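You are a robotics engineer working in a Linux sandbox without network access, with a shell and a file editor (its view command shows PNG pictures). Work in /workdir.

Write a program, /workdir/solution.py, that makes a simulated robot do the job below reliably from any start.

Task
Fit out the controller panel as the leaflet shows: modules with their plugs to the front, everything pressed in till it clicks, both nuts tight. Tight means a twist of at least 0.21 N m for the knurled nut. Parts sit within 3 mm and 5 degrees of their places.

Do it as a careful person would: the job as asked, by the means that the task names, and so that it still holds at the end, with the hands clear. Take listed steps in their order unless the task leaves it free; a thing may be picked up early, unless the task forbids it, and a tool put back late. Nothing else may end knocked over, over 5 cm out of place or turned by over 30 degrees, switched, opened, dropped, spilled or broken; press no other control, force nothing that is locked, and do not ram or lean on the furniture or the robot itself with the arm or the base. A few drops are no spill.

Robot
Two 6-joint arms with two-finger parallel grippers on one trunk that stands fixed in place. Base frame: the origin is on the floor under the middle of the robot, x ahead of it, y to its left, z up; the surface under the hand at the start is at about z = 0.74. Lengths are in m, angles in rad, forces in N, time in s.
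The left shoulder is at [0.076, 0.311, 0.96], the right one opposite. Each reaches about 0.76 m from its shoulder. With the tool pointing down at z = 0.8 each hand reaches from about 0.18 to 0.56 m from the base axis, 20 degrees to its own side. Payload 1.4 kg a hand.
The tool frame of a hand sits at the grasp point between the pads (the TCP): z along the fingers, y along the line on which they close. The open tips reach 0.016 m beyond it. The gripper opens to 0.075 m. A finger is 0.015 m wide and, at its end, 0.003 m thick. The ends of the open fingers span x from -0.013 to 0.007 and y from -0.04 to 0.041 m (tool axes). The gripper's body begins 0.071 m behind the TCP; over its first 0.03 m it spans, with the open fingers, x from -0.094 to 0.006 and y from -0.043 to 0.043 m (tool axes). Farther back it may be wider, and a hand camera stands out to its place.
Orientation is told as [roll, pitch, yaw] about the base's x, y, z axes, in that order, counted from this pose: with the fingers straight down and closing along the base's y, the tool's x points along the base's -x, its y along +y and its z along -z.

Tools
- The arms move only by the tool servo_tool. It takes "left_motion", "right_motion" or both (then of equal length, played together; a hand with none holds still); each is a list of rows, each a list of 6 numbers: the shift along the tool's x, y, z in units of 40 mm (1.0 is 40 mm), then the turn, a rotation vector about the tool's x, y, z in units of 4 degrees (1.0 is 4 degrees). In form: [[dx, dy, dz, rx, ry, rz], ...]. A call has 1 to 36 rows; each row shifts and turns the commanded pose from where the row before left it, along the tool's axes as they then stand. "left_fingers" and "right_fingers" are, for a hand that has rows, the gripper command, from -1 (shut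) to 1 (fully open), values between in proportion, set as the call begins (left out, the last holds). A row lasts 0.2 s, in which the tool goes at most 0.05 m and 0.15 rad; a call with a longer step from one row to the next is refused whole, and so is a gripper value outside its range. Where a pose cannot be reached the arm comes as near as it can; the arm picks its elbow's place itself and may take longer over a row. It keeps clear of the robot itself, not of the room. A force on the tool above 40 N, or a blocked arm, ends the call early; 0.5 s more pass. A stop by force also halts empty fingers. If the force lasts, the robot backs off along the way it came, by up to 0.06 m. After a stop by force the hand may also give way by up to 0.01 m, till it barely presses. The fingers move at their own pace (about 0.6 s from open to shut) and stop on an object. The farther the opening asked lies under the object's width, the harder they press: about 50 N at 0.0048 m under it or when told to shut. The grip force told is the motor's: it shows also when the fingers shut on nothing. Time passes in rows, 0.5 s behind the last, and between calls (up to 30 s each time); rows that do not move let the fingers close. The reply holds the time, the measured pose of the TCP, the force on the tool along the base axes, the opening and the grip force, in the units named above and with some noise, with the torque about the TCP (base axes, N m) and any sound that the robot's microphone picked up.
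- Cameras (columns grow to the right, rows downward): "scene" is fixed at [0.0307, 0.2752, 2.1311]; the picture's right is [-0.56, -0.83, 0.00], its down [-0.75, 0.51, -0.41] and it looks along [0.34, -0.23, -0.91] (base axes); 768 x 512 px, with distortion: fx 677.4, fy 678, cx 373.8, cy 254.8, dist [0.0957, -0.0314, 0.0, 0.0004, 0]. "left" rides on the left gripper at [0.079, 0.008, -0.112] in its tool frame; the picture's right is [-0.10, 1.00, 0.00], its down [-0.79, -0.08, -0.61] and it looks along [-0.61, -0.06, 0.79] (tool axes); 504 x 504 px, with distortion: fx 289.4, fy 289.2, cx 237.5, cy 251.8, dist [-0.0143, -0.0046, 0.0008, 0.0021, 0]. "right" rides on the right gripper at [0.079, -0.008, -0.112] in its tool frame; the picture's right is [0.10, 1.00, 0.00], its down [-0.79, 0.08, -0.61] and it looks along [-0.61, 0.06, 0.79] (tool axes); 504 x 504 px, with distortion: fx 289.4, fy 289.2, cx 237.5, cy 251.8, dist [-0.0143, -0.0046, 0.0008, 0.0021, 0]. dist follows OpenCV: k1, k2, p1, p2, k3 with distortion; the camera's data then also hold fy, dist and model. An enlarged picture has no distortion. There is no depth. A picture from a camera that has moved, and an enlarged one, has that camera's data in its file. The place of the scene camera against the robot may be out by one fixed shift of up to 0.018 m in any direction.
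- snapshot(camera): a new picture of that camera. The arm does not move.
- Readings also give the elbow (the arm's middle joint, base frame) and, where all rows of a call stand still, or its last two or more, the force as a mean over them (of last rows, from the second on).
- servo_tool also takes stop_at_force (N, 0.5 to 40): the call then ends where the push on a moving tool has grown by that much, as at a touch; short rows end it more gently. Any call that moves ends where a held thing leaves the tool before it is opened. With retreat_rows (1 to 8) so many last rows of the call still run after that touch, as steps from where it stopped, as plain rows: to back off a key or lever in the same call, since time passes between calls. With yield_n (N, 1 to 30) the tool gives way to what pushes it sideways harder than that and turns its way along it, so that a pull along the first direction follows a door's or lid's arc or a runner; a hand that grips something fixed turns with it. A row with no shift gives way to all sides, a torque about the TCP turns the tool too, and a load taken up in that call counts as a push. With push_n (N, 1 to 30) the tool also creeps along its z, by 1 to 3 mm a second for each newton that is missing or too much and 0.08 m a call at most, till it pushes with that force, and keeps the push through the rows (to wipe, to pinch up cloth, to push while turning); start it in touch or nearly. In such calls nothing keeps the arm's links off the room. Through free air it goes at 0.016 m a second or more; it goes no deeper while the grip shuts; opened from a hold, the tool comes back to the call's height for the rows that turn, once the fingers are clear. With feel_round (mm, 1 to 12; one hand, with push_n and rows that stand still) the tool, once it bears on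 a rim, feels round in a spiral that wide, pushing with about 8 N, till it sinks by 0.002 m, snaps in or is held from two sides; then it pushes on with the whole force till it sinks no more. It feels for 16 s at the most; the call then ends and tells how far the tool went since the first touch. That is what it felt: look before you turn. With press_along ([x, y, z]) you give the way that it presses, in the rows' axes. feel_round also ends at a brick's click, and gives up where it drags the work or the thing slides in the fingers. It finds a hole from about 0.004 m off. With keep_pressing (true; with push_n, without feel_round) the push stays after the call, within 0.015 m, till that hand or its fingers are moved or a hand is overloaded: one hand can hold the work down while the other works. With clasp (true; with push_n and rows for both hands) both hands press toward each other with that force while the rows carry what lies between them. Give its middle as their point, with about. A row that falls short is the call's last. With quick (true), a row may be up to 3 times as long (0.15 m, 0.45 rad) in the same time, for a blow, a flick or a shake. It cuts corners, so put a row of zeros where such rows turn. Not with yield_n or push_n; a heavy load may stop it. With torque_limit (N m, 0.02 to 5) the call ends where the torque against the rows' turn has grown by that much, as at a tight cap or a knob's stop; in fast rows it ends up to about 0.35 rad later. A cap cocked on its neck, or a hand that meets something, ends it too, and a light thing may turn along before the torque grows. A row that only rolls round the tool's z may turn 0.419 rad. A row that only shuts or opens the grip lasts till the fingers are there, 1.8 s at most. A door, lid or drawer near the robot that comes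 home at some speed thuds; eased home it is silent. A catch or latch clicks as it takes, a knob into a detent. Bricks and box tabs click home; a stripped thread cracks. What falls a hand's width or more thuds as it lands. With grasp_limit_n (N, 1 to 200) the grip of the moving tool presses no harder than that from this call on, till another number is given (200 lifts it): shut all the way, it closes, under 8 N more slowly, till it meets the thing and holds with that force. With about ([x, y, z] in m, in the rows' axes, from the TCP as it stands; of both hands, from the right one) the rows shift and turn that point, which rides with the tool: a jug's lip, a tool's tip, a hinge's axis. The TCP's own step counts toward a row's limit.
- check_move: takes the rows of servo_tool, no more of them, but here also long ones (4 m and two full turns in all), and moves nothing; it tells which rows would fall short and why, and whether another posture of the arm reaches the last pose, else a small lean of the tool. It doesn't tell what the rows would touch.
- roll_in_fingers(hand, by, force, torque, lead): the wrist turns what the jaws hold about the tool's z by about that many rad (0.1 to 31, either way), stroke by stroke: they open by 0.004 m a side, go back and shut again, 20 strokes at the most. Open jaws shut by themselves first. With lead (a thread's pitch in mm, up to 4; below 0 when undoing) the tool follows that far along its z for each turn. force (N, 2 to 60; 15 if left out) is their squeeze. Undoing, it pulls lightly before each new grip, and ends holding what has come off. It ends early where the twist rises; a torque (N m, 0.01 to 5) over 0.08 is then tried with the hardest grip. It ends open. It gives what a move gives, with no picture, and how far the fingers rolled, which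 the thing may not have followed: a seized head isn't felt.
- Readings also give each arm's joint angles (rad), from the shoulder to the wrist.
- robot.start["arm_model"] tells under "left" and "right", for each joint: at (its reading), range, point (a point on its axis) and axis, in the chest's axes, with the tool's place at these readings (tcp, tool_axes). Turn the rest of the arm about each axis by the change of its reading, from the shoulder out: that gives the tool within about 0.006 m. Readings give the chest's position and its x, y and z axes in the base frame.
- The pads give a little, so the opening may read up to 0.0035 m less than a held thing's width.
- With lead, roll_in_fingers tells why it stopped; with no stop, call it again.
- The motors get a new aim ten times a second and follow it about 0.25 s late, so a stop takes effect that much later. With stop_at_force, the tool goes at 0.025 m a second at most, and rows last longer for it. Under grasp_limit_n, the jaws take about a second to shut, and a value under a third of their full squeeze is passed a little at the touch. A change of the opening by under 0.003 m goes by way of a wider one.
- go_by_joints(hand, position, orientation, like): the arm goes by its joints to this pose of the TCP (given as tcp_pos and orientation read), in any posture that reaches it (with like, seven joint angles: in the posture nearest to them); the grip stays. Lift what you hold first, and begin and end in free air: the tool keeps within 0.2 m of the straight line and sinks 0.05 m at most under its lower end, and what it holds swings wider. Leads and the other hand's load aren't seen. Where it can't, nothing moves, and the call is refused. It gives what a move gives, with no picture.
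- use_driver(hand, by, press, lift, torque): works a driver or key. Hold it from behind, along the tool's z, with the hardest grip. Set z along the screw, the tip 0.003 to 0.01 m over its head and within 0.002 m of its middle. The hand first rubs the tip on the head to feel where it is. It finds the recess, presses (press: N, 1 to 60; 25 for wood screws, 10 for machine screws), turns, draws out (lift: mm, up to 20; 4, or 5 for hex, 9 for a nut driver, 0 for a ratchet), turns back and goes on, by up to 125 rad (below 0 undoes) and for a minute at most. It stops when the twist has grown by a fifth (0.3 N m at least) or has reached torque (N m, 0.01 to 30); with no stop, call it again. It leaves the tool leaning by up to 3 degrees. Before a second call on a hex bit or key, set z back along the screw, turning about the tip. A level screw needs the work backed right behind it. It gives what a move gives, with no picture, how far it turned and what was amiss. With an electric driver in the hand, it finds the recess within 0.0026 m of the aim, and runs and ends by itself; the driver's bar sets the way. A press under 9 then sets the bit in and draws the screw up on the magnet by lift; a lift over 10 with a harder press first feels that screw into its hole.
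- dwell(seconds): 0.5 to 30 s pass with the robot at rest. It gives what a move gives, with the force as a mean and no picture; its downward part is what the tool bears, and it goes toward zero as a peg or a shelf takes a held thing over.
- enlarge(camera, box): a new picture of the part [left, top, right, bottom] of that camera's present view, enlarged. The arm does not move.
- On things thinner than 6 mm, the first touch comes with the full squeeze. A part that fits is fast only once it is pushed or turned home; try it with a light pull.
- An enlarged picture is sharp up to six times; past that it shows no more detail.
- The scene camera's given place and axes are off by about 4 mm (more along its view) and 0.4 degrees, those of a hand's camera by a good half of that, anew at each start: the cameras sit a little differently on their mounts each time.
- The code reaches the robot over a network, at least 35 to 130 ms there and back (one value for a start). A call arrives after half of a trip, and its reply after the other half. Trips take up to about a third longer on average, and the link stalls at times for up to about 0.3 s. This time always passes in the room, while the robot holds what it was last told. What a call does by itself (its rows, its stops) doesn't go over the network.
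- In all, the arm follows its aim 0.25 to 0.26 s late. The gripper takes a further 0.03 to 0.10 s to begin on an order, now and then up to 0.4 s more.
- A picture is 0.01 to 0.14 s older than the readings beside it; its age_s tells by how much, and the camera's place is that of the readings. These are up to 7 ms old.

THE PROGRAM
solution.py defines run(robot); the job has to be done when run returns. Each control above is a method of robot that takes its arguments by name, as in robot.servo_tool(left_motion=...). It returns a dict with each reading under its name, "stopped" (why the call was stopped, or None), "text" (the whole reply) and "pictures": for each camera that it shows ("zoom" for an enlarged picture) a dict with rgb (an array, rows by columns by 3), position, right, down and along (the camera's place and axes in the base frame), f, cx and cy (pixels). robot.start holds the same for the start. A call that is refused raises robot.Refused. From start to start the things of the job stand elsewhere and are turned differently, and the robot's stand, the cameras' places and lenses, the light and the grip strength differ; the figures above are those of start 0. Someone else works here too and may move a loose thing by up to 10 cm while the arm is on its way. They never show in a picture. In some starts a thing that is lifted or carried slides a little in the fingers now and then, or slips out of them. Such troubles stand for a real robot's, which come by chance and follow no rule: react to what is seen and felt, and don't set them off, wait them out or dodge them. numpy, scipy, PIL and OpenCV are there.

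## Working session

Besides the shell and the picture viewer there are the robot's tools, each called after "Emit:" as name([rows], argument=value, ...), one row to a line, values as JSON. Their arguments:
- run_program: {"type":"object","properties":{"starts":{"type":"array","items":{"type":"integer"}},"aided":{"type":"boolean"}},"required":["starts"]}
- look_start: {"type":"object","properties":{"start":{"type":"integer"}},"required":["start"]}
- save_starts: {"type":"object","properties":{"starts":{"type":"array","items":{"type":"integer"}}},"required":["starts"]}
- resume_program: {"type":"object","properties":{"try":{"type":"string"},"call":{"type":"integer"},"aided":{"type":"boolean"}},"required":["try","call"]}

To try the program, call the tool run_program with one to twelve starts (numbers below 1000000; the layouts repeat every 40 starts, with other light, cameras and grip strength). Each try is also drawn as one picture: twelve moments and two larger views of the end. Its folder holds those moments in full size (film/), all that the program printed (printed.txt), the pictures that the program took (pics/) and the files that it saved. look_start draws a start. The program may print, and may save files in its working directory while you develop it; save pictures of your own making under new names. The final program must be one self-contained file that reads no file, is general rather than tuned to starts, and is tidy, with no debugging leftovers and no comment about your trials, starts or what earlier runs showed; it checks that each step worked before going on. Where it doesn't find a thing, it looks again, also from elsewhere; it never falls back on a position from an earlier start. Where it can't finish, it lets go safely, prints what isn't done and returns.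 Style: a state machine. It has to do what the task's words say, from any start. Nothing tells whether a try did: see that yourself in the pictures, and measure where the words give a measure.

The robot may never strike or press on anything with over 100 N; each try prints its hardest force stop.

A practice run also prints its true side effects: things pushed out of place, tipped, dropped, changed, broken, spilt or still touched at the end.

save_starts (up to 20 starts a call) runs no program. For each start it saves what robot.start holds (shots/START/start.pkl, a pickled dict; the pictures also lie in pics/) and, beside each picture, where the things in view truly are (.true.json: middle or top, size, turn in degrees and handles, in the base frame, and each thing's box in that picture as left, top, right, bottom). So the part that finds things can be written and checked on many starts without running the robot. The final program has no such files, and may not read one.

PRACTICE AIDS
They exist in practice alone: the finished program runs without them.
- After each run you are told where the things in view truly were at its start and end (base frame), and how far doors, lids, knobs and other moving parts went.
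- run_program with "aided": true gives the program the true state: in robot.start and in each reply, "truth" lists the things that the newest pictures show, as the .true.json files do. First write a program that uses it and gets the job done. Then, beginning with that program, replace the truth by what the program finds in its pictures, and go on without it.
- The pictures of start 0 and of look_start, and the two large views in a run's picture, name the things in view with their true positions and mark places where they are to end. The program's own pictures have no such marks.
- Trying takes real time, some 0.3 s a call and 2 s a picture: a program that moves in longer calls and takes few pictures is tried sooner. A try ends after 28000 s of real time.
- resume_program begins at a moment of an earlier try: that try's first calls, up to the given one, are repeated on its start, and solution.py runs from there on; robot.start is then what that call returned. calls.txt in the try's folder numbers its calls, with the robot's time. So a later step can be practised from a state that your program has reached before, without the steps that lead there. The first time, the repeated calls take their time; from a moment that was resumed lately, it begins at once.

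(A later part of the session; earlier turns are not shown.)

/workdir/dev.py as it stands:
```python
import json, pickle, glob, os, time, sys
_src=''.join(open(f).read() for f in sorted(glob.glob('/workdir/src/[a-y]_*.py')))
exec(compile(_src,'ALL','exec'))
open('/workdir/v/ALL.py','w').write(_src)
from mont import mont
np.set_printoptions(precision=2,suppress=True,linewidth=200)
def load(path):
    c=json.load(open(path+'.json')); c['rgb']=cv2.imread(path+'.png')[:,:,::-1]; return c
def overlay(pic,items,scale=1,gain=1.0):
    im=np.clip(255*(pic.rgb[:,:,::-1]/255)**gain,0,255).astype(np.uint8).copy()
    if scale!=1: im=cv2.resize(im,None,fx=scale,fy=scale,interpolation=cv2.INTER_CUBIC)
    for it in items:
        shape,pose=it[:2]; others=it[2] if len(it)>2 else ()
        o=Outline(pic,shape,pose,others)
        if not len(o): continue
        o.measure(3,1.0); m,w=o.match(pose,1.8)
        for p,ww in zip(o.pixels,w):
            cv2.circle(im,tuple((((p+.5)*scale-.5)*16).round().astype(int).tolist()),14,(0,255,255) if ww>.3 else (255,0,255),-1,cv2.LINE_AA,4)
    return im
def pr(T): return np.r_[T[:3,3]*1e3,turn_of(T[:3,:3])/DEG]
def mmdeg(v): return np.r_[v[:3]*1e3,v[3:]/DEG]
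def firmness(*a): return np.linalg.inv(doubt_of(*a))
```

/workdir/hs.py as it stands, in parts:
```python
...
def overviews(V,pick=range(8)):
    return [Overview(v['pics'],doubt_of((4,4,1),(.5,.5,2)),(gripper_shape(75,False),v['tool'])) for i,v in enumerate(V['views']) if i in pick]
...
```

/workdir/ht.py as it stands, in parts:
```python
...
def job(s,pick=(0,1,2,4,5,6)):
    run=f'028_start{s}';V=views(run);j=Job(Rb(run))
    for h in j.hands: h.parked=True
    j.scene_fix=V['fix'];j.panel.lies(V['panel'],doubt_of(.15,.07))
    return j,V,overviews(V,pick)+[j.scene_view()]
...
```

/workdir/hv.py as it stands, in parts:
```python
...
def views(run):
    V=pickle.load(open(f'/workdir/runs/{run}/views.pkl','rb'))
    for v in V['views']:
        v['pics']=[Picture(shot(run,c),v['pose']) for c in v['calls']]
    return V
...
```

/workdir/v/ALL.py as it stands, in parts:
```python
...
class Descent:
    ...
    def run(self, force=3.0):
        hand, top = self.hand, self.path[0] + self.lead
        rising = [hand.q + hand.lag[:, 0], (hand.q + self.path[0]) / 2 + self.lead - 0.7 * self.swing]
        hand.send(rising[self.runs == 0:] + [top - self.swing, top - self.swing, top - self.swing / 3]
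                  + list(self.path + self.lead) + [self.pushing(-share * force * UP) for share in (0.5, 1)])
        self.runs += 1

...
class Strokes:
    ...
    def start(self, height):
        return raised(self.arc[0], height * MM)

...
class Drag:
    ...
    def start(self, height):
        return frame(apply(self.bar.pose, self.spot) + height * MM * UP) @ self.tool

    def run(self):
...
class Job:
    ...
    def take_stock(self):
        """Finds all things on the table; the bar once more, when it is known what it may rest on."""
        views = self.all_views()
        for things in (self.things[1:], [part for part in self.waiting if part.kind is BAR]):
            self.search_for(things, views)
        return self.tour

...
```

Emit:
run_program(starts=[177,56,173,174,89,43,172,99,96,161,164,162])

```text
start 177: the program ran to its end; ended at 1513 s after 804 calls; force stops 1, the hardest at 40 N; side effects: none; picture: runs/029_start177/film.png
truly, at the start (base frame, m): hold-down bar middle [0.692, -0.277, 0.749], turned -101.0 degrees; power module middle [0.574, 0.262, 0.772], turned -84.0 degrees; processor module middle [0.658, 0.337, 0.772], turned -91.0 degrees; safety module middle [0.668, 0.404, 0.772], turned -114.0 degrees; input module middle [0.654, 0.287, 0.772], turned -97.0 degrees; output module middle [0.546, 0.331, 0.772], turned -79.0 degrees; terminal plug middle [0.48, 0.363, 0.754], turned -90.0 degrees; terminal plug middle [0.48, 0.287, 0.754], turned -90.0 degrees; terminal plug middle [0.48, 0.401, 0.754], turned -90.0 degrees; terminal plug middle [0.48, 0.325, 0.754], turned -90.0 degrees; terminal plug middle [0.48, 0.249, 0.754], turned -90.0 degrees; plug-in relay middle [0.426, -0.102, 0.76],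 turned -68.0 degrees; plug-in relay middle [0.481, -0.234, 0.76], turned -66.0 degrees; plug-in relay middle [0.449, -0.172, 0.76], turned -53.0 degrees; plug-in relay middle [0.353, -0.233, 0.76], turned -49.0 degrees; blade fuse middle [0.565, -0.225, 0.759], turned -90.0 degrees
truly, at the end (base frame, m): hold-down bar middle [0.528, 0.08, 0.798], turned -90.0 degrees; power module middle [0.617, 0.092, 0.779], turned -90.0 degrees; processor module middle [0.617, 0.061, 0.779], turned -90.0 degrees; safety module middle [0.617, 0.03, 0.779], turned -90.0 degrees; input module middle [0.617, -0.001, 0.779], turned -90.0 degrees; output module middle [0.617, -0.032, 0.779], turned -89.0 degrees; terminal plug middle [0.605, 0.092, 0.816], turned -90.0 degrees; terminal plug middle [0.605, 0.061, 0.816], turned -90.0 degrees; terminal plug middle [0.605, 0.03, 0.816], turned -90.0 degrees; terminal plug middle [0.605, -0.001, 0.816], turned -89.0 degrees; terminal plug middle [0.604, -0.032, 0.817], turned -89.0 degrees; plug-in relay middle [0.527, 0.126, 0.774], turned -90.0 degrees; plug-in relay middle [0.527, 0.066, 0.774], turned 90.0 degrees; plug-in relay middle [0.527, 0.036, 0.774], turned 90.0 degrees; plug-in relay middle [0.527, 0.096, 0.775], turned 90.0 degrees; blade fuse middle [0.527, -0.042, 0.767], turned -90.0 degrees
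push: stopped in row 7 (left hand): the force on the tool passed its limit at 40 N (the readings are from after the stop); the commanded pose is now the measured one
A nut stands a twist that reads 0.60 N m.
A nut stands a twist that reads 0.62 N m.
The panel is fitted out.

start 56: the program ran to its end; ended at 1533 s after 821 calls; force stops 0; side effects: none; picture: runs/029_start56/film.png
truly, at the start (base frame, m): hold-down bar middle [0.664, -0.238, 0.754], turned -85.0 degrees; power module middle [0.565, 0.251, 0.772], turned -104.0 degrees; processor module middle [0.76, 0.216, 0.772], turned -106.0 degrees; safety module middle [0.637, 0.376, 0.772], turned -99.0 degrees; input module middle [0.673, 0.298, 0.772], turned -76.0 degrees; output module middle [0.555, 0.31, 0.772], turned -99.0 degrees; terminal plug middle [0.48, 0.363, 0.754], turned -90.0 degrees; terminal plug middle [0.48, 0.287, 0.754], turned -90.0 degrees; terminal plug middle [0.48, 0.401, 0.754], turned -90.0 degrees; terminal plug middle [0.48, 0.325, 0.754], turned -90.0 degrees; terminal plug middle [0.48, 0.249, 0.754], turned -90.0 degrees; plug-in relay middle [0.42, -0.178, 0.76], turned -97.0 degrees; plug-in relay middle [0.458, -0.224, 0.76], turned -123.0 degrees; plug-in relay middle [0.578, -0.331, 0.76], turned -101.0 degrees; plug-in relay middle [0.428, -0.346, 0.76], turned -70.0 degrees; blade fuse middle [0.565, -0.225, 0.759], turned -90.0 degrees
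truly, at the end (base frame, m): hold-down bar middle [0.526, 0.081, 0.798], turned -90.0 degrees; power module middle [0.617, 0.092, 0.779], turned -90.0 degrees; processor module middle [0.617, 0.061, 0.779], turned -90.0 degrees; safety module middle [0.617, 0.03, 0.779], turned -90.0 degrees; input module middle [0.617, -0.001, 0.779], turned -90.0 degrees; output module middle [0.617, -0.032, 0.779], turned -90.0 degrees; terminal plug middle [0.605, 0.093, 0.816], turned -91.0 degrees; terminal plug middle [0.605, 0.061, 0.816], turned -91.0 degrees; terminal plug middle [0.605, 0.03, 0.816], turned -90.0 degrees; terminal plug middle [0.604, -0.001, 0.816], turned -90.0 degrees; terminal plug middle [0.604, -0.032, 0.817], turned -90.0 degrees; plug-in relay middle [0.527, 0.126, 0.774], turned 90.0 degrees; plug-in relay middle [0.527, 0.066, 0.775], turned -90.0 degrees; plug-in relay middle [0.527, 0.036, 0.775], turned -90.0 degrees; plug-in relay middle [0.527, 0.096, 0.774], turned 90.0 degrees; blade fuse middle [0.527, -0.042, 0.767], turned -90.0 degrees
A nut stands a twist that reads 0.73 N m.
screw: out of reach
A nut stands a twist that reads 0.64 N m.
The panel is fitted out.

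start 173: the program ran to its end; ended at 1475 s after 797 calls; force stops 0; side effects: none; picture: runs/029_start173/film.png
truly, at the start (base frame, m): hold-down bar middle [0.667, -0.271, 0.754], turned -87.0 degrees; power module middle [0.564, 0.254, 0.772], turned -110.0 degrees; processor module middle [0.668, 0.356, 0.772], turned -76.0 degrees; safety module middle [0.571, 0.382, 0.772], turned -120.0 degrees; input module middle [0.69, 0.268, 0.772], turned -104.0 degrees; output module middle [0.569, 0.317, 0.772], turned -93.0 degrees; terminal plug middle [0.48, 0.363, 0.754], turned -90.0 degrees; terminal plug middle [0.48, 0.287, 0.754], turned -90.0 degrees; terminal plug middle [0.48, 0.401, 0.754], turned -90.0 degrees; terminal plug middle [0.48, 0.325, 0.754], turned -90.0 degrees; terminal plug middle [0.48, 0.249, 0.754], turned -90.0 degrees; plug-in relay middle [0.5, -0.176, 0.76], turned -60.0 degrees; plug-in relay middle [0.491, -0.223, 0.76], turned -104.0 degrees; plug-in relay middle [0.427, -0.269, 0.76], turned -99.0 degrees; plug-in relay middle [0.525, -0.314, 0.76], turned -50.0 degrees; blade fuse middle [0.565, -0.225, 0.759], turned -90.0 degrees
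truly, at the end (base frame, m): hold-down bar middle [0.527, 0.082, 0.798], turned -89.0 degrees; power module middle [0.617, 0.092, 0.779], turned -90.0 degrees; processor module middle [0.617, 0.061, 0.779], turned -90.0 degrees; safety module middle [0.617, 0.03, 0.779], turned -90.0 degrees; input module middle [0.617, -0.001, 0.779], turned -90.0 degrees; output module middle [0.617, -0.032, 0.779], turned -90.0 degrees; terminal plug middle [0.605, 0.092, 0.816], turned -90.0 degrees; terminal plug middle [0.605, 0.061, 0.816], turned -89.0 degrees; terminal plug middle [0.604, 0.031, 0.816], turned -90.0 degrees; terminal plug middle [0.605, -0.001, 0.816], turned -89.0 degrees; terminal plug middle [0.603, -0.032, 0.817], turned -89.0 degrees; plug-in relay middle [0.527, 0.036, 0.774], turned 90.0 degrees; plug-in relay middle [0.527, 0.066, 0.774], turned -90.0 degrees; plug-in relay middle [0.527, 0.126, 0.775], turned -90.0 degrees; plug-in relay middle [0.527, 0.095, 0.774], turned 90.0 degrees; blade fuse middle [0.527, -0.042, 0.767], turned -90.0 degrees
screw: stopped in row 22 (left hand): the held thing left the tool; the commanded pose is now the measured one
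A nut stands a twist that reads 0.56 N m.
A nut stands a twist that reads 0.68 N m.
The panel is fitted out.

start 174: the program ran to its end; ended at 1659 s after 946 calls; force stops 0; side effects: none; picture: runs/029_start174/film.png
truly, at the start (base frame, m): hold-down bar middle [0.667, -0.253, 0.754], turned -94.0 degrees; power module middle [0.549, 0.262, 0.772], turned -103.0 degrees; processor module middle [0.777, 0.315, 0.772], turned -70.0 degrees; safety module middle [0.651, 0.356, 0.772], turned -60.0 degrees; input module middle [0.753, 0.228, 0.772], turned -85.0 degrees; output module middle [0.664, 0.238, 0.772], turned -73.0 degrees; terminal plug middle [0.48, 0.363, 0.754], turned -90.0 degrees; terminal plug middle [0.48, 0.287, 0.754], turned -90.0 degrees; terminal plug middle [0.48, 0.401, 0.754], turned -90.0 degrees; terminal plug middle [0.48, 0.325, 0.754], turned -90.0 degrees; terminal plug middle [0.48, 0.249, 0.754], turned -90.0 degrees; plug-in relay middle [0.402, -0.072, 0.76], turned -98.0 degrees; plug-in relay middle [0.382, -0.164, 0.76], turned -126.0 degrees; plug-in relay middle [0.436, -0.316, 0.76], turned -114.0 degrees; plug-in relay middle [0.491, -0.363, 0.76], turned -85.0 degrees; blade fuse middle [0.565, -0.225, 0.759], turned -90.0 degrees
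truly, at the end (base frame, m): hold-down bar middle [0.527, 0.081, 0.798], turned -91.0 degrees; power module middle [0.617, 0.092, 0.779], turned -90.0 degrees; processor module middle [0.617, 0.061, 0.779], turned -90.0 degrees; safety module middle [0.617, 0.03, 0.779], turned -90.0 degrees; input module middle [0.617, -0.001, 0.779], turned -90.0 degrees; output module middle [0.617, -0.032, 0.779], turned -90.0 degrees; terminal plug middle [0.604, 0.093, 0.816], turned -91.0 degrees; terminal plug middle [0.605, 0.061, 0.816], turned -90.0 degrees; terminal plug middle [0.604, 0.03, 0.816], turned -90.0 degrees; terminal plug middle [0.604, -0.001, 0.816], turned -90.0 degrees; terminal plug middle [0.604, -0.033, 0.817], turned -89.0 degrees; plug-in relay middle [0.527, 0.126, 0.774], turned -90.0 degrees; plug-in relay middle [0.527, 0.096, 0.774], turned -90.0 degrees; plug-in relay middle [0.527, 0.036, 0.774], turned -90.0 degrees; plug-in relay middle [0.527, 0.066, 0.774], turned 90.0 degrees; blade fuse middle [0.527, -0.042, 0.767], turned -90.0 degrees
screw: stopped in row 22 (left hand): the held thing left the tool; the commanded pose is now the measured one
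screw: stopped in row 11 (left hand): the held thing left the tool; the commanded pose is now the measured one
screw: stopped in row 12 (left hand): the held thing left the tool; the commanded pose is now the measured one
A nut stands a twist that reads 0.48 N m.
set_down: the part slipped out of the fingers
A nut stands a twist that reads 0.59 N m.
The panel is fitted out.

start 89: the program ran to its end; ended at 1725 s after 951 calls; force stops 9, the hardest at 50 N; side effects: none; picture: runs/029_start89/film.png
truly, at the start (base frame, m): hold-down bar middle [0.663, -0.273, 0.754], turned -94.0 degrees; power module middle [0.581, 0.237, 0.772], turned -83.0 degrees; processor module middle [0.784, 0.317, 0.772], turned -116.0 degrees; safety module middle [0.644, 0.416, 0.772], turned -47.0 degrees; input module middle [0.745, 0.241, 0.772], turned -117.0 degrees; output module middle [0.561, 0.343, 0.772], turned -101.0 degrees; terminal plug middle [0.48, 0.363, 0.754], turned -90.0 degrees; terminal plug middle [0.48, 0.287, 0.754], turned -90.0 degrees; terminal plug middle [0.48, 0.401, 0.754], turned -90.0 degrees; terminal plug middle [0.48, 0.325, 0.754], turned -90.0 degrees; terminal plug middle [0.48, 0.249, 0.754], turned -90.0 degrees; plug-in relay middle [0.436, -0.117, 0.76], turned -108.0 degrees; plug-in relay middle [0.507, -0.221, 0.76], turned -70.0 degrees; plug-in relay middle [0.441, -0.302, 0.76], turned -83.0 degrees; plug-in relay middle [0.589, -0.386, 0.76], turned -113.0 degrees; blade fuse middle [0.565, -0.225, 0.759], turned -90.0 degrees
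truly, at the end (base frame, m): hold-down bar middle [0.527, 0.081, 0.798], turned -91.0 degrees; power module middle [0.617, 0.093, 0.779], turned -90.0 degrees; processor module middle [0.617, 0.061, 0.779], turned -90.0 degrees; safety module middle [0.617, 0.03, 0.779], turned -90.0 degrees; input module middle [0.617, -0.001, 0.779], turned -90.0 degrees; output module middle [0.617, -0.032, 0.779], turned -90.0 degrees; terminal plug middle [0.605, 0.094, 0.816], turned -92.0 degrees; terminal plug middle [0.605, 0.061, 0.816], turned -91.0 degrees; terminal plug middle [0.605, 0.031, 0.816], turned -91.0 degrees; terminal plug middle [0.605, -0.001, 0.816], turned -90.0 degrees; terminal plug middle [0.604, -0.032, 0.817], turned -90.0 degrees; plug-in relay middle [0.527, 0.126, 0.774], turned -90.0 degrees; plug-in relay middle [0.527, 0.096, 0.774], turned 90.0 degrees; plug-in relay middle [0.527, 0.036, 0.774], turned 91.0 degrees; plug-in relay middle [0.527, 0.066, 0.775], turned -90.0 degrees; blade fuse middle [0.527, -0.042, 0.767], turned -90.0 degrees
pick: the arm was held up
recover: stopped in row 7 (right hand): the force on the tool passed its limit at 40 N (the readings are from after the stop); the commanded pose is now the measured one
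recover: stopped in row 9 (right hand): the force on the tool passed its limit at 50 N (the readings are from after the stop); the commanded pose is now the measured one
recover: stopped in row 9 (right hand): the force on the tool passed its limit at 48 N (the readings are from after the stop); the commanded pose is now the measured one
recover: stopped in row 9 (right hand): the force on the tool passed its limit at 48 N (the readings are from after the stop); the commanded pose is now the measured one
recover: stopped in row 7 (right hand): the force on the tool passed its limit at 40 N (the readings are from after the stop); the commanded pose is now the measured one
recover: stopped in row 10 (right hand): the force on the tool passed its limit at 48 N (the readings are from after the stop); the commanded pose is now the measured one
recover: stopped in row 9 (right hand): the force on the tool passed its limit at 49 N (the readings are from after the stop); the commanded pose is now the measured one
recover: stopped in row 8 (right hand): the force on the tool passed its limit at 40 N (the readings are from after the stop); the commanded pose is now the measured one
recover: stopped in row 10 (right hand): the force on the tool passed its limit at 48 N (the readings are from after the stop); the commanded pose is now the measured one
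A nut stands a twist that reads 0.59 N m.
set_down: the part slipped out of the fingers
A nut stands a twist that reads 0.55 N m.
The panel is fitted out.

start 43: the program ran to its end; ended at 1509 s after 802 calls; force stops 0; side effects: none; picture: runs/029_start43/film.png
truly, at the start (base frame, m): hold-down bar middle [0.678, -0.272, 0.754], turned -79.0 degrees; power module middle [0.587, 0.26, 0.772], turned -81.0 degrees; processor module middle [0.763, 0.285, 0.772], turned -108.0 degrees; safety module middle [0.645, 0.348, 0.772], turned -90.0 degrees; input module middle [0.679, 0.294, 0.772], turned -73.0 degrees; output module middle [0.558, 0.344, 0.772], turned -89.0 degrees; terminal plug middle [0.48, 0.363, 0.754], turned -90.0 degrees; terminal plug middle [0.48, 0.287, 0.754], turned -90.0 degrees; terminal plug middle [0.48, 0.401, 0.754], turned -90.0 degrees; terminal plug middle [0.48, 0.325, 0.754], turned -90.0 degrees; terminal plug middle [0.48, 0.249, 0.754], turned -90.0 degrees; plug-in relay middle [0.447, -0.119, 0.76], turned -132.0 degrees; plug-in relay middle [0.414, -0.23, 0.76], turned -100.0 degrees; plug-in relay middle [0.493, -0.257, 0.76], turned -119.0 degrees; plug-in relay middle [0.491, -0.367, 0.76], turned -49.0 degrees; blade fuse middle [0.565, -0.225, 0.759], turned -90.0 degrees
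truly, at the end (base frame, m): hold-down bar middle [0.526, 0.08, 0.798], turned 90.0 degrees; power module middle [0.617, 0.092, 0.779], turned -90.0 degrees; processor module middle [0.617, 0.061, 0.779], turned -90.0 degrees; safety module middle [0.617, 0.03, 0.779], turned -90.0 degrees; input module middle [0.617, -0.001, 0.779], turned -90.0 degrees; output module middle [0.617, -0.032, 0.779], turned -89.0 degrees; terminal plug middle [0.605, 0.092, 0.816], turned -91.0 degrees; terminal plug middle [0.605, 0.061, 0.816], turned -90.0 degrees; terminal plug middle [0.605, 0.031, 0.816], turned -88.0 degrees; terminal plug middle [0.604, -0.001, 0.816], turned -89.0 degrees; terminal plug middle [0.604, -0.032, 0.817], turned -90.0 degrees; plug-in relay middle [0.527, 0.126, 0.774], turned -90.0 degrees; plug-in relay middle [0.527, 0.096, 0.775], turned -89.0 degrees; plug-in relay middle [0.527, 0.036, 0.774], turned -90.0 degrees; plug-in relay middle [0.527, 0.066, 0.774], turned 90.0 degrees; blade fuse middle [0.527, -0.042, 0.767], turned -90.0 degrees
A nut stands a twist that reads 0.66 N m.
screw: stopped in row 17 (right hand): the held thing left the tool; the commanded pose is now the measured one
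A nut stands a twist that reads 0.56 N m.
The panel is fitted out.

start 172: the program did not end by itself; ended at 94 s after 63 calls; force stops 0; side effects: none; picture: runs/029_start172/film.png
truly, at the start (base frame, m): hold-down bar middle [0.67, -0.152, 0.751], turned -111.0 degrees; processor module middle [0.731, 0.318, 0.772], turned -107.0 degrees; safety module middle [0.637, 0.38, 0.772], turned -94.0 degrees; input module middle [0.703, 0.252, 0.772], turned -84.0 degrees; output module middle [0.626, 0.22, 0.772], turned -92.0 degrees; terminal plug middle [0.48, 0.363, 0.754], turned -90.0 degrees; terminal plug middle [0.48, 0.287, 0.754], turned -90.0 degrees; terminal plug middle [0.48, 0.401, 0.754], turned -90.0 degrees; terminal plug middle [0.48, 0.325, 0.754], turned -90.0 degrees; terminal plug middle [0.48, 0.249, 0.754], turned -90.0 degrees; plug-in relay middle [0.437, -0.136, 0.76], turned -130.0 degrees; plug-in relay middle [0.499, -0.224, 0.76], turned -79.0 degrees; plug-in relay middle [0.373, -0.238, 0.76], turned -102.0 degrees; plug-in relay middle [0.492, -0.361, 0.76], turned -83.0 degrees; blade fuse middle [0.565, -0.225, 0.759], turned -90.0 degrees; blade fuse middle [0.565, -0.263, 0.759], turned -90.0 degrees
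truly, at the end (base frame, m): hold-down bar middle [0.67, -0.152, 0.751], turned -111.0 degrees; power module middle [0.547, 0.236, 0.772], turned -107.0 degrees; processor module middle [0.731, 0.318, 0.772], turned -107.0 degrees; safety module middle [0.637, 0.38, 0.772], turned -94.0 degrees; input module middle [0.703, 0.252, 0.772], turned -84.0 degrees; output module middle [0.626, 0.22, 0.772], turned -92.0 degrees; terminal plug middle [0.48, 0.363, 0.754], turned -90.0 degrees; terminal plug middle [0.48, 0.287, 0.754], turned -90.0 degrees; terminal plug middle [0.48, 0.401, 0.754], turned -90.0 degrees; terminal plug middle [0.48, 0.325, 0.754], turned -90.0 degrees; terminal plug middle [0.48, 0.249, 0.754], turned -90.0 degrees; plug-in relay middle [0.437, -0.136, 0.76], turned -130.0 degrees; plug-in relay middle [0.499, -0.224, 0.76], turned -79.0 degrees; plug-in relay middle [0.373, -0.238, 0.76], turned -102.0 degrees; plug-in relay middle [0.492, -0.361, 0.76], turned -83.0 degrees; blade fuse middle [0.565, -0.225, 0.759], turned -90.0 degrees

start 99: the program ran to its end; ended at 1673 s after 891 calls; force stops 0; side effects: none; picture: runs/029_start99/film.png
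truly, at the start (base frame, m): hold-down bar middle [0.708, -0.222, 0.744], turned -94.0 degrees; power module middle [0.551, 0.241, 0.772], turned -89.0 degrees; processor module middle [0.653, 0.38, 0.772], turned -97.0 degrees; safety module middle [0.694, 0.311, 0.772], turned -72.0 degrees; input module middle [0.657, 0.248, 0.772], turned -68.0 degrees; output module middle [0.592, 0.32, 0.772], turned -92.0 degrees; terminal plug middle [0.48, 0.363, 0.754], turned -90.0 degrees; terminal plug middle [0.48, 0.287, 0.754], turned -90.0 degrees; terminal plug middle [0.48, 0.401, 0.754], turned -90.0 degrees; terminal plug middle [0.48, 0.325, 0.754], turned -90.0 degrees; terminal plug middle [0.48, 0.249, 0.754], turned -90.0 degrees; plug-in relay middle [0.353, -0.053, 0.76], turned -97.0 degrees; plug-in relay middle [0.465, -0.209, 0.76], turned -131.0 degrees; plug-in relay middle [0.408, -0.284, 0.76], turned -109.0 degrees; plug-in relay middle [0.396, -0.332, 0.76], turned -84.0 degrees; blade fuse middle [0.565, -0.225, 0.759], turned -90.0 degrees
truly, at the end (base frame, m): hold-down bar middle [0.526, 0.08, 0.798], turned -90.0 degrees; power module middle [0.617, 0.092, 0.779], turned -90.0 degrees; processor module middle [0.617, 0.061, 0.779], turned -90.0 degrees; safety module middle [0.617, 0.03, 0.779], turned -90.0 degrees; input module middle [0.617, -0.001, 0.779], turned -90.0 degrees; output module middle [0.616, -0.032, 0.78], turned -90.0 degrees; terminal plug middle [0.605, 0.092, 0.816], turned -90.0 degrees; terminal plug middle [0.605, 0.061, 0.816], turned -91.0 degrees; terminal plug middle [0.604, 0.03, 0.816], turned -90.0 degrees; terminal plug middle [0.605, -0.001, 0.816], turned -89.0 degrees; terminal plug middle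 [0.603, -0.032, 0.817], turned -90.0 degrees; plug-in relay middle [0.527, 0.126, 0.774], turned -90.0 degrees; plug-in relay middle [0.527, 0.096, 0.774], turned -90.0 degrees; plug-in relay middle [0.527, 0.036, 0.775], turned -90.0 degrees; plug-in relay middle [0.527, 0.066, 0.774], turned 90.0 degrees; blade fuse middle [0.527, -0.042, 0.767], turned -90.0 degrees
screw: stopped in row 6 (left hand): the held thing left the tool; the commanded pose is now the measured one
screw: stopped in row 12 (left hand): the held thing left the tool; the commanded pose is now the measured one
screw: stopped in row 13 (left hand): the held thing left the tool; the commanded pose is now the measured one
A nut stands a twist that reads 0.67 N m.
A nut stands a twist that reads 0.57 N m.
The panel is fitted out.

start 96: the program did not end by itself; ended at 78 s after 65 calls; force stops 0; side effects: none; picture: runs/029_start96/film.png
truly, at the start (base frame, m): hold-down bar middle [0.664, -0.238, 0.754], turned -85.0 degrees; power module middle [0.565, 0.251, 0.772], turned -104.0 degrees; processor module middle [0.76, 0.216, 0.772], turned -106.0 degrees; safety module middle [0.637, 0.376, 0.772], turned -99.0 degrees; input module middle [0.673, 0.298, 0.772], turned -76.0 degrees; output module middle [0.555, 0.31, 0.772], turned -99.0 degrees; terminal plug middle [0.48, 0.363, 0.754], turned -90.0 degrees; terminal plug middle [0.48, 0.287, 0.754], turned -90.0 degrees; terminal plug middle [0.48, 0.401, 0.754], turned -90.0 degrees; terminal plug middle [0.48, 0.325, 0.754], turned -90.0 degrees; terminal plug middle [0.48, 0.249, 0.754], turned -90.0 degrees; plug-in relay middle [0.42, -0.178, 0.76], turned -97.0 degrees; plug-in relay middle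 [0.458, -0.224, 0.76], turned -123.0 degrees; plug-in relay middle [0.578, -0.331, 0.76], turned -101.0 degrees; blade fuse middle [0.565, -0.225, 0.759], turned -90.0 degrees; blade fuse middle [0.565, -0.263, 0.759], turned -90.0 degrees
truly, at the end (base frame, m): hold-down bar middle [0.664, -0.238, 0.754], turned -85.0 degrees; power module middle [0.565, 0.251, 0.772], turned -104.0 degrees; processor module middle [0.76, 0.216, 0.772], turned -106.0 degrees; safety module middle [0.637, 0.376, 0.772], turned -99.0 degrees; input module middle [0.673, 0.298, 0.772], turned -76.0 degrees; output module middle [0.555, 0.31, 0.772], turned -99.0 degrees; terminal plug middle [0.48, 0.363, 0.754], turned -90.0 degrees; terminal plug middle [0.48, 0.287, 0.754], turned -90.0 degrees; terminal plug middle [0.48, 0.401, 0.754], turned -90.0 degrees; terminal plug middle [0.48, 0.325, 0.754], turned -90.0 degrees; terminal plug middle [0.48, 0.249, 0.754], turned -90.0 degrees; plug-in relay middle [0.42, -0.178, 0.76], turned -97.0 degrees; plug-in relay middle [0.458, -0.224, 0.76], turned -123.0 degrees; plug-in relay middle [0.578, -0.331, 0.76], turned -101.0 degrees; plug-in relay middle [0.428, -0.346, 0.76], turned -70.0 degrees; blade fuse middle [0.565, -0.225, 0.759], turned -90.0 degrees

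start 161: the program ran to its end; ended at 1410 s after 781 calls; force stops 0; side effects: none; picture: runs/029_start161/film.png
truly, at the start (base frame, m): hold-down bar middle [0.671, -0.246, 0.751], turned -128.0 degrees; power module middle [0.563, 0.234, 0.772], turned -113.0 degrees; processor module middle [0.645, 0.38, 0.772], turned -77.0 degrees; safety module middle [0.564, 0.386, 0.772], turned -81.0 degrees; input module middle [0.665, 0.291, 0.772], turned -71.0 degrees; output module middle [0.672, 0.228, 0.772], turned -113.0 degrees; terminal plug middle [0.48, 0.363, 0.754], turned -90.0 degrees; terminal plug middle [0.48, 0.287, 0.754], turned -90.0 degrees; terminal plug middle [0.48, 0.401, 0.754], turned -90.0 degrees; terminal plug middle [0.48, 0.325, 0.754], turned -90.0 degrees; terminal plug middle [0.48, 0.249, 0.754], turned -90.0 degrees; plug-in relay middle [0.458, -0.147, 0.76], turned -67.0 degrees; plug-in relay middle [0.361, -0.141, 0.76], turned -77.0 degrees; plug-in relay middle [0.43, -0.321, 0.76], turned -114.0 degrees; plug-in relay middle [0.508, -0.332, 0.76], turned -48.0 degrees; blade fuse middle [0.565, -0.225, 0.759], turned -90.0 degrees
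truly, at the end (base frame, m): hold-down bar middle [0.526, 0.08, 0.798], turned -90.0 degrees; power module middle [0.617, 0.093, 0.779], turned -90.0 degrees; processor module middle [0.617, 0.061, 0.779], turned -90.0 degrees; safety module middle [0.617, 0.03, 0.779], turned -90.0 degrees; input module middle [0.617, -0.001, 0.779], turned -91.0 degrees; output module middle [0.616, -0.032, 0.78], turned -90.0 degrees; terminal plug middle [0.605, 0.094, 0.816], turned -91.0 degrees; terminal plug middle [0.605, 0.062, 0.816], turned -92.0 degrees; terminal plug middle [0.605, 0.03, 0.816], turned -91.0 degrees; terminal plug middle [0.604, -0.001, 0.816], turned -91.0 degrees; terminal plug middle [0.603, -0.033, 0.817], turned -89.0 degrees; plug-in relay middle [0.527, 0.126, 0.774], turned -90.0 degrees; plug-in relay middle [0.527, 0.096, 0.775], turned -90.0 degrees; plug-in relay middle [0.527, 0.036, 0.775], turned -90.0 degrees; plug-in relay middle [0.527, 0.066, 0.775], turned 90.0 degrees; blade fuse middle [0.527, -0.042, 0.767], turned -90.0 degrees
let_go: stopped in row 3 (right hand): the held thing left the tool; the commanded pose is now the measured one
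A nut stands a twist that reads 0.80 N m.
A nut stands a twist that reads 0.55 N m.
The panel is fitted out.

start 164: the program ran to its end; ended at 1423 s after 788 calls; force stops 0; side effects: none; picture: runs/029_start164/film.png
truly, at the start (base frame, m): hold-down bar middle [0.773, -0.217, 0.744], turned -97.0 degrees; power module middle [0.562, 0.242, 0.772], turned -58.0 degrees; processor module middle [0.671, 0.325, 0.772], turned -123.0 degrees; safety module middle [0.553, 0.399, 0.772], turned -89.0 degrees; input module middle [0.658, 0.233, 0.772], turned -81.0 degrees; output module middle [0.593, 0.325, 0.772], turned -121.0 degrees; terminal plug middle [0.48, 0.363, 0.754], turned -90.0 degrees; terminal plug middle [0.48, 0.287, 0.754], turned -90.0 degrees; terminal plug middle [0.48, 0.401, 0.754], turned -90.0 degrees; terminal plug middle [0.48, 0.249, 0.754], turned -90.0 degrees; plug-in relay middle [0.436, -0.053, 0.76], turned -103.0 degrees; plug-in relay middle [0.426, -0.223, 0.76], turned -114.0 degrees; plug-in relay middle [0.51, -0.245, 0.76], turned -85.0 degrees; plug-in relay middle [0.454, -0.373, 0.76], turned -55.0 degrees; blade fuse middle [0.565, -0.225, 0.759], turned -90.0 degrees; blade fuse middle [0.565, -0.263, 0.759], turned -90.0 degrees
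truly, at the end (base frame, m): hold-down bar middle [0.528, 0.08, 0.798], turned -90.0 degrees; power module middle [0.617, 0.092, 0.779], turned -90.0 degrees; processor module middle [0.617, 0.061, 0.779], turned -90.0 degrees; safety module middle [0.617, 0.03, 0.779], turned -90.0 degrees; input module middle [0.617, -0.001, 0.779], turned -91.0 degrees; output module middle [0.617, -0.032, 0.779], turned -90.0 degrees; terminal plug middle [0.604, 0.092, 0.817], turned -91.0 degrees; terminal plug middle [0.605, 0.061, 0.816], turned -91.0 degrees; terminal plug middle [0.604, 0.03, 0.816], turned -90.0 degrees; terminal plug middle [0.604, -0.001, 0.817], turned -89.0 degrees; terminal plug middle [0.605, -0.033, 0.816], turned -88.0 degrees; plug-in relay middle [0.527, 0.126, 0.774], turned -90.0 degrees; plug-in relay middle [0.527, 0.096, 0.775], turned -90.0 degrees; plug-in relay middle [0.527, 0.036, 0.775], turned -90.0 degrees; plug-in relay middle [0.527, 0.066, 0.774], turned 90.0 degrees; blade fuse middle [0.527, -0.042, 0.767], turned -90.0 degrees
A nut stands a twist that reads 0.61 N m.
A nut stands a twist that reads 0.57 N m.
The panel is fitted out.

start 162: the program did not end by itself; ended at 85 s after 59 calls; force stops 0; side effects: none; picture: runs/029_start162/film.png
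truly, at the start (base frame, m): hold-down bar middle [0.669, -0.234, 0.754], turned -87.0 degrees; power module middle [0.577, 0.242, 0.772], turned -72.0 degrees; processor module middle [0.744, 0.321, 0.772], turned -55.0 degrees; safety module middle [0.582, 0.425, 0.772], turned -124.0 degrees; input module middle [0.653, 0.306, 0.772], turned -99.0 degrees; output module middle [0.566, 0.333, 0.772], turned -100.0 degrees; terminal plug middle [0.48, 0.363, 0.754], turned -90.0 degrees; terminal plug middle [0.48, 0.287, 0.754], turned -90.0 degrees; terminal plug middle [0.48, 0.401, 0.754], turned -90.0 degrees; terminal plug middle [0.48, 0.325, 0.754], turned -90.0 degrees; terminal plug middle [0.48, 0.249, 0.754], turned -90.0 degrees; plug-in relay middle [0.386, -0.144, 0.76], turned -97.0 degrees; plug-in relay middle [0.498, -0.247, 0.76], turned -85.0 degrees; plug-in relay middle [0.486, -0.295, 0.76], turned -64.0 degrees; plug-in relay middle [0.371, -0.24, 0.76], turned -54.0 degrees; blade fuse middle [0.565, -0.225, 0.759], turned -90.0 degrees
truly, at the end (base frame, m): hold-down bar middle [0.669, -0.234, 0.754], turned -87.0 degrees; power module middle [0.577, 0.242, 0.772], turned -72.0 degrees; processor module middle [0.744, 0.321, 0.772], turned -55.0 degrees; safety module middle [0.582, 0.425, 0.772], turned -124.0 degrees; input module middle [0.653, 0.306, 0.772], turned -99.0 degrees; output module middle [0.566, 0.333, 0.772], turned -100.0 degrees; terminal plug middle [0.48, 0.363, 0.754], turned -90.0 degrees; terminal plug middle [0.48, 0.287, 0.754], turned -90.0 degrees; terminal plug middle [0.48, 0.401, 0.754], turned -90.0 degrees; terminal plug middle [0.48, 0.325, 0.754], turned -90.0 degrees; terminal plug middle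 [0.48, 0.249, 0.754], turned -90.0 degrees; plug-in relay middle [0.386, -0.144, 0.76], turned -97.0 degrees; plug-in relay middle [0.498, -0.247, 0.76], turned -85.0 degrees; plug-in relay middle [0.486, -0.295, 0.76], turned -64.0 degrees; plug-in relay middle [0.371, -0.24, 0.76], turned -54.0 degrees; blade fuse middle [0.565, -0.225, 0.759], turned -90.0 degrees
```

```bash
cd /workdir; for s in 172 96 162; do echo "--- $s"; ls runs/029_start$s; cat runs/029_start$s/printed.txt | tail -5; tail -4 runs/029_start$s/log.txt | cut -c1-200; tail -2 runs/029_start$s/calls.txt; done; grep -h "cpu" runs/029_start*/log.txt | tr '\n' ' '; for s in 177 56 173 174 89 43 172 99 96 161 164 162; do echo $s $(grep -c search runs/029_start$s/log.txt) $(stat -c %y runs/029_start$s/log.txt | cut -c12-19); done
```

```text
--- 172
calls.txt
film
film.png
log.txt
pics
printed.txt
solution.py
[40 61s]    fit#11 panel 0.94/131 d [ 0.8  1.1  0.6  0.1 -0.1  0.2] prior [2.3 1.8 1.7 0.2 0.3 0.3] post [0.6 0.6 0.7 0.2 0.2 0.2] 0.0s
[45 71s]    fit#12 panel 0.90/326 d [-4.4 -2.9 -0.2 -0.2  0.3 -0.3] prior [8.5 6.9 6.8 0.7 1.  0.8] post [0.5 0.6 0.8 0.2 0.2 0.1] 0.0s
[49 75s]    fit#13 panel 0.94/289 d [ 1.3  4.8 -1.7  0.2 -0.2  0.1] prior [3.8 3.6 2.8 0.4 0.4 0.5] post [0.4 0.5 0.6 0.2 0.2 0.1] 0.0s
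[53 86s]    fit#14 panel 0.86/114 d [ 3.1  1.5 -0.5  0.1 -0.3  0. ] prior [3.  2.2 1.9 0.3 0.4 0.3] post [0.6 0.6 0.9 0.2 0.2 0.2] 0.0s
62 93.7 s enlarge
63 93.8 s enlarge
--- 96
calls.txt
film
film.png
log.txt
pics
printed.txt
solution.py
[39 49s]    fit#10 panel 0.93/96 d [ 0.6 -0.9 -0.9 -0.1 -0.  -0. ] prior [3.2 3.1 2.3 0.3 0.4 0.4] post [0.8 0.7 1.1 0.3 0.2 0.3] 0.0s
[44 59s]    fit#11 panel 0.88/315 d [-1.7  1.4 -1.5  0.3  0.1 -0.3] prior [7.8 7.2 6.4 0.8 0.9 0.7] post [0.5 0.5 0.8 0.2 0.2 0.1] 0.0s
[48 62s]    fit#12 panel 0.91/373 d [ 1.8  4.9 -0.4  0.2 -0.   0.3] prior [4.4 5.3 3.  0.4 0.5 0.7] post [0.3 0.4 0.5 0.2 0.2 0.1] 0.0s
[52 65s]    fit#13 panel 0.93/163 d [ 1.   1.2  0.2  0.1 -0.1 -0. ] prior [2.3 1.9 1.7 0.3 0.3 0.3] post [0.5 0.4 0.7 0.2 0.2 0.2] 0.0s
64 78.4 s enlarge
65 78.5 s enlarge
--- 162
calls.txt
film
film.png
log.txt
pics
printed.txt
solution.py
[36 55s]    fit#10 panel 0.96/131 d [ 1.2 -0.   0.2  0.  -0.1  0.1] prior [2.4 1.9 1.8 0.3 0.3 0.3] post [0.6 0.6 0.8 0.2 0.2 0.2] 0.0s
[41 65s]    fit#11 panel 0.90/306 d [-2.7  1.7 -1.7  0.3  0.2 -0.3] prior [8.  7.3 6.7 0.8 0.9 0.7] post [0.6 0.6 0.8 0.2 0.2 0.1] 0.0s
[45 69s]    fit#12 panel 0.93/310 d [ 2.6  4.8 -0.9  0.1 -0.1  0.3] prior [4.3 5.3 3.1 0.4 0.4 0.7] post [0.4 0.5 0.6 0.2 0.2 0.1] 0.0s
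[49 73s]    fit#13 panel 0.94/133 d [ 0.7  0.3  0.  -0.  -0.1 -0. ] prior [2.5 2.6 2.1 0.3 0.3 0.3] post [0.6 0.5 0.8 0.2 0.2 0.2] 0.0s
58 84.5 s enlarge
59 84.6 s enlarge
[55 70s]     cpu 81s [9 7s]     cpu 8s [59 83s]     cpu 71s [13 15s]     cpu 8s [7 7s]     cpu 16s [55 86s]     cpu 73s [7 8s]     cpu 18s [55 87s]     cpu 84s [798 1285s]     cpu 19s [7 7s]     cpu 20s [24 57s]     cpu 7s [55 99s]     cpu 83s [310 492s]     cpu 4s [320 510s]     cpu 4s [13 16s]     cpu 8s [63 86s]     cpu 87s [7 8s]     cpu 18s [11 32s]     cpu 7s [28 68s]     cpu 7s [59 103s]     cpu 71s [55 77s]     cpu 80s [664 978s]     cpu 30s [825 1382s]     cpu 6s [13 16s]     cpu 7s [63 84s]     cpu 89s 177 30 05:25:51
56 29 05:27:08
173 26 05:20:49
174 30 05:28:15
89 33 05:33:10
43 28 05:22:29
172 0 04:39:41
99 29 05:28:17
96 0 04:37:55
161 25 05:19:43
164 26 05:23:25
162 0 04:38:07
```

```bash
cd /workdir && free -m; cat /sys/fs/cgroup/memory.events /sys/fs/cgroup/memory.peak /sys/fs/cgroup/memory.max 2>/dev/null; dmesg 2>/dev/null | tail -5; cat > e5.py <<'E'
from ht import *
import resource,tracemalloc
print('base',resource.getrusage(0).ru_maxrss//1024)
V=views('028_start162');print('pics',resource.getrusage(0).ru_maxrss//1024)
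tracemalloc.start();t=time.time();O=overviews(V,(0,));print(time.time()-t,[x>>20 for x in tracemalloc.get_traced_memory()],resource.getrusage(0).ru_maxrss//1024)
E
python e5.py
```

```text
               total        used        free      shared  buff/cache   available
Mem:            3984         401        3439          13         407        3583
Swap:              0           0           0
base 79
pics 152
0.92340087890625 [31, 258] 432
```

```bash
cd /workdir && sed -n 25,75p src/f_find.py; cat > e5.py <<'E'
from ht import *
import cProfile,pstats
j,V,O=job(162);j.all_views=lambda:O
cProfile.run('j.take_stock()','v/prof');pstats.Stats('v/prof').sort_stats('tottime').print_stats(14)
pstats.Stats('v/prof').sort_stats('cumtime').print_stats(14)
E
python e5.py | grep -v "^$" | cut -c1-130 | grep -v "Ordered\|List red"
```

```text
    return int(tints([[colour]]).argmax())


class Overview(Picture):
    """Pictures taken from one spot, redrawn as one view straight down on the work area.
    That of a hand's camera is partly covered by the gripper, and ends where it gets too flat."""

    def __init__(self, pictures, doubt, gripper=None, pixel=0.8 * MM):
        self.doubt, self.cover = doubt, [] if gripper is None else [(*gripper, 2 * MM)]
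        eye = pictures[0].eye
        columns, rows = ((WORK_AREA[1] - WORK_AREA[0]) / pixel).astype(int)[::-1]
        cy, cx = (WORK_AREA[1] - eye[:2]) / pixel
        super().__init__({"rgb": np.zeros((rows, columns, 3)), "position": eye, "right": (0, -1, 0), "down": (-1, 0, 0),
                          "along": (0, 0, -1), "f": (eye[2] - TABLE_Z) / pixel, "cx": cx, "cy": cy})
        self.cell = 2 * pixel
        grid = np.mgrid[:rows, :columns].transpose(1, 2, 0)
        points = np.dstack([WORK_AREA[1] - grid * pixel, np.full((rows, columns), TABLE_Z)]).astype(np.float32)
        shown = np.zeros((rows, columns), bool)
        for picture in pictures:
            pixels = picture.project(points)
            inside = picture.inside(pixels, 1)
            colours = picture.sample(pixels[inside])
            both = shown[inside]
            self.rgb[inside] = colours * (self.rgb[inside][both].mean() / colours[both].mean() if both.any() else 1)
            shown |= inside
        for shape, pose, slack in self.cover:
            coarse = points[2::4, 2::4]
            hidden = shape.hides(apply(inv(pose), eye), apply(inv(pose), coarse.reshape(-1, 3)), slack)
            hidden |= np.linalg.norm(coarse[..., :2] - eye[:2], axis=-1).ravel() > 2 * (eye[2] - TABLE_Z)
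            shown &= cv2.resize(np.uint8(hidden).reshape(coarse.shape[:2]), (columns, rows)) == 0
        self.shown = shown
        small = cv2.resize(self.rgb, (columns // 2, rows // 2), interpolation=cv2.INTER_AREA)
        hue, vivid, value = np.moveaxis(cv2.cvtColor(small, cv2.COLOR_RGB2HSV), -1, 0)
        mat = (vivid > 0.4) & (np.abs(hue - MAT_HUE) < 22) & (value > 20)
        if not mat.any():
            mat = value > 0
        near = cv2.GaussianBlur(np.dstack([value * mat, mat]).astype(np.float32), (0, 0), 30)
        self.level = (near[..., 0] + 0.02 * np.median(value[mat])) / (near[..., 1] + 0.02)
        self.tints = tints(small, np.median(hue[mat]), self.level) * shown[:rows // 2 * 2:2, :columns // 2 * 2:2]

    def inside(self, pixels, margin=3):
        column, row = np.moveaxis(np.clip(pixels, 0, self.size - 1).astype(int), -1, 0)
        return super().inside(pixels, margin) & self.shown[row, column]

    def fit(self, thing, pose, doubt, known, reaches=(7, 4, 3)):
        others = [(other.shape, other.pose, -0.5 * MM) for other in known]
        return fit_pose([self], thing.shape, pose, doubt, others + self.cover, reaches)

    def lightness(self, shape, pose):
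        """How bright the top of a shape's first solid is against the mat around it."""
        corners = apply(pose, shape.solids[0][2])
Thu Dec 24 05:36:29 2026    v/prof
         22722912 function calls (22719636 primitive calls) in 64.755 seconds
   ncalls  tottime  percall  cumtime  percall filename:lineno(function)
    43459   23.299    0.001   23.299    0.001 {matchTemplate}
   204248    7.147    0.000    9.913    0.000 ALL:258(project)
  1047501    4.132    0.000    4.132    0.000 {method 'reduce' of 'numpy.ufunc' objects}
    50399    3.875    0.000    6.008    0.000 ALL:207(hides)
   316844    1.168    0.000    1.212    0.000 ALL:78(apply)
      737    1.123    0.002   38.961    0.053 ALL:1517(likely_poses)
      168    1.073    0.006    1.073    0.006 {GaussianBlur}
    71764    0.874    0.000   24.523    0.000 ALL:1549(<genexpr>)
     3268    0.761    0.000    9.910    0.003 ALL:301(__init__)
     3090    0.594    0.000    3.913    0.001 ALL:351(measure)
    18540    0.514    0.000    1.685    0.000 ALL:32(turn_of)
Thu Dec 24 05:36:29 2026    v/prof
         22722912 function calls (22719636 primitive calls) in 64.755 seconds
   ncalls  tottime  percall  cumtime  percall filename:lineno(function)
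        1    0.000    0.000   64.755   64.755 {built-in method builtins.exec}
        1    0.000    0.000   64.755   64.755 <string>:1(<module>)
        1    0.000    0.000   64.755   64.755 ALL:2204(take_stock)
        2    0.001    0.000   64.755   32.378 ALL:2111(search_for)
       24    0.000    0.000   64.709    2.696 /workdir/ht.py:17(_logged)
       24    0.003    0.000   64.708    2.696 ALL:1632(search_views)
       84    0.001    0.000   61.882    0.737 ALL:1601(search)
       84    0.017    0.000   61.882    0.737 ALL:1610(attempt_resting)
      737    1.123    0.002   38.961    0.053 ALL:1517(likely_poses)
     1207    0.015    0.000   25.327    0.021 ALL:1468(fit)
     1207    0.425    0.000   25.311    0.021 ALL:401(fit_pose)
    32602    0.167    0.000   24.694    0.001 {built-in method builtins.sum}
    71764    0.874    0.000   24.523    0.000 ALL:1549(<genexpr>)
    43459   23.299    0.001   23.299    0.001 {matchTemplate}
```

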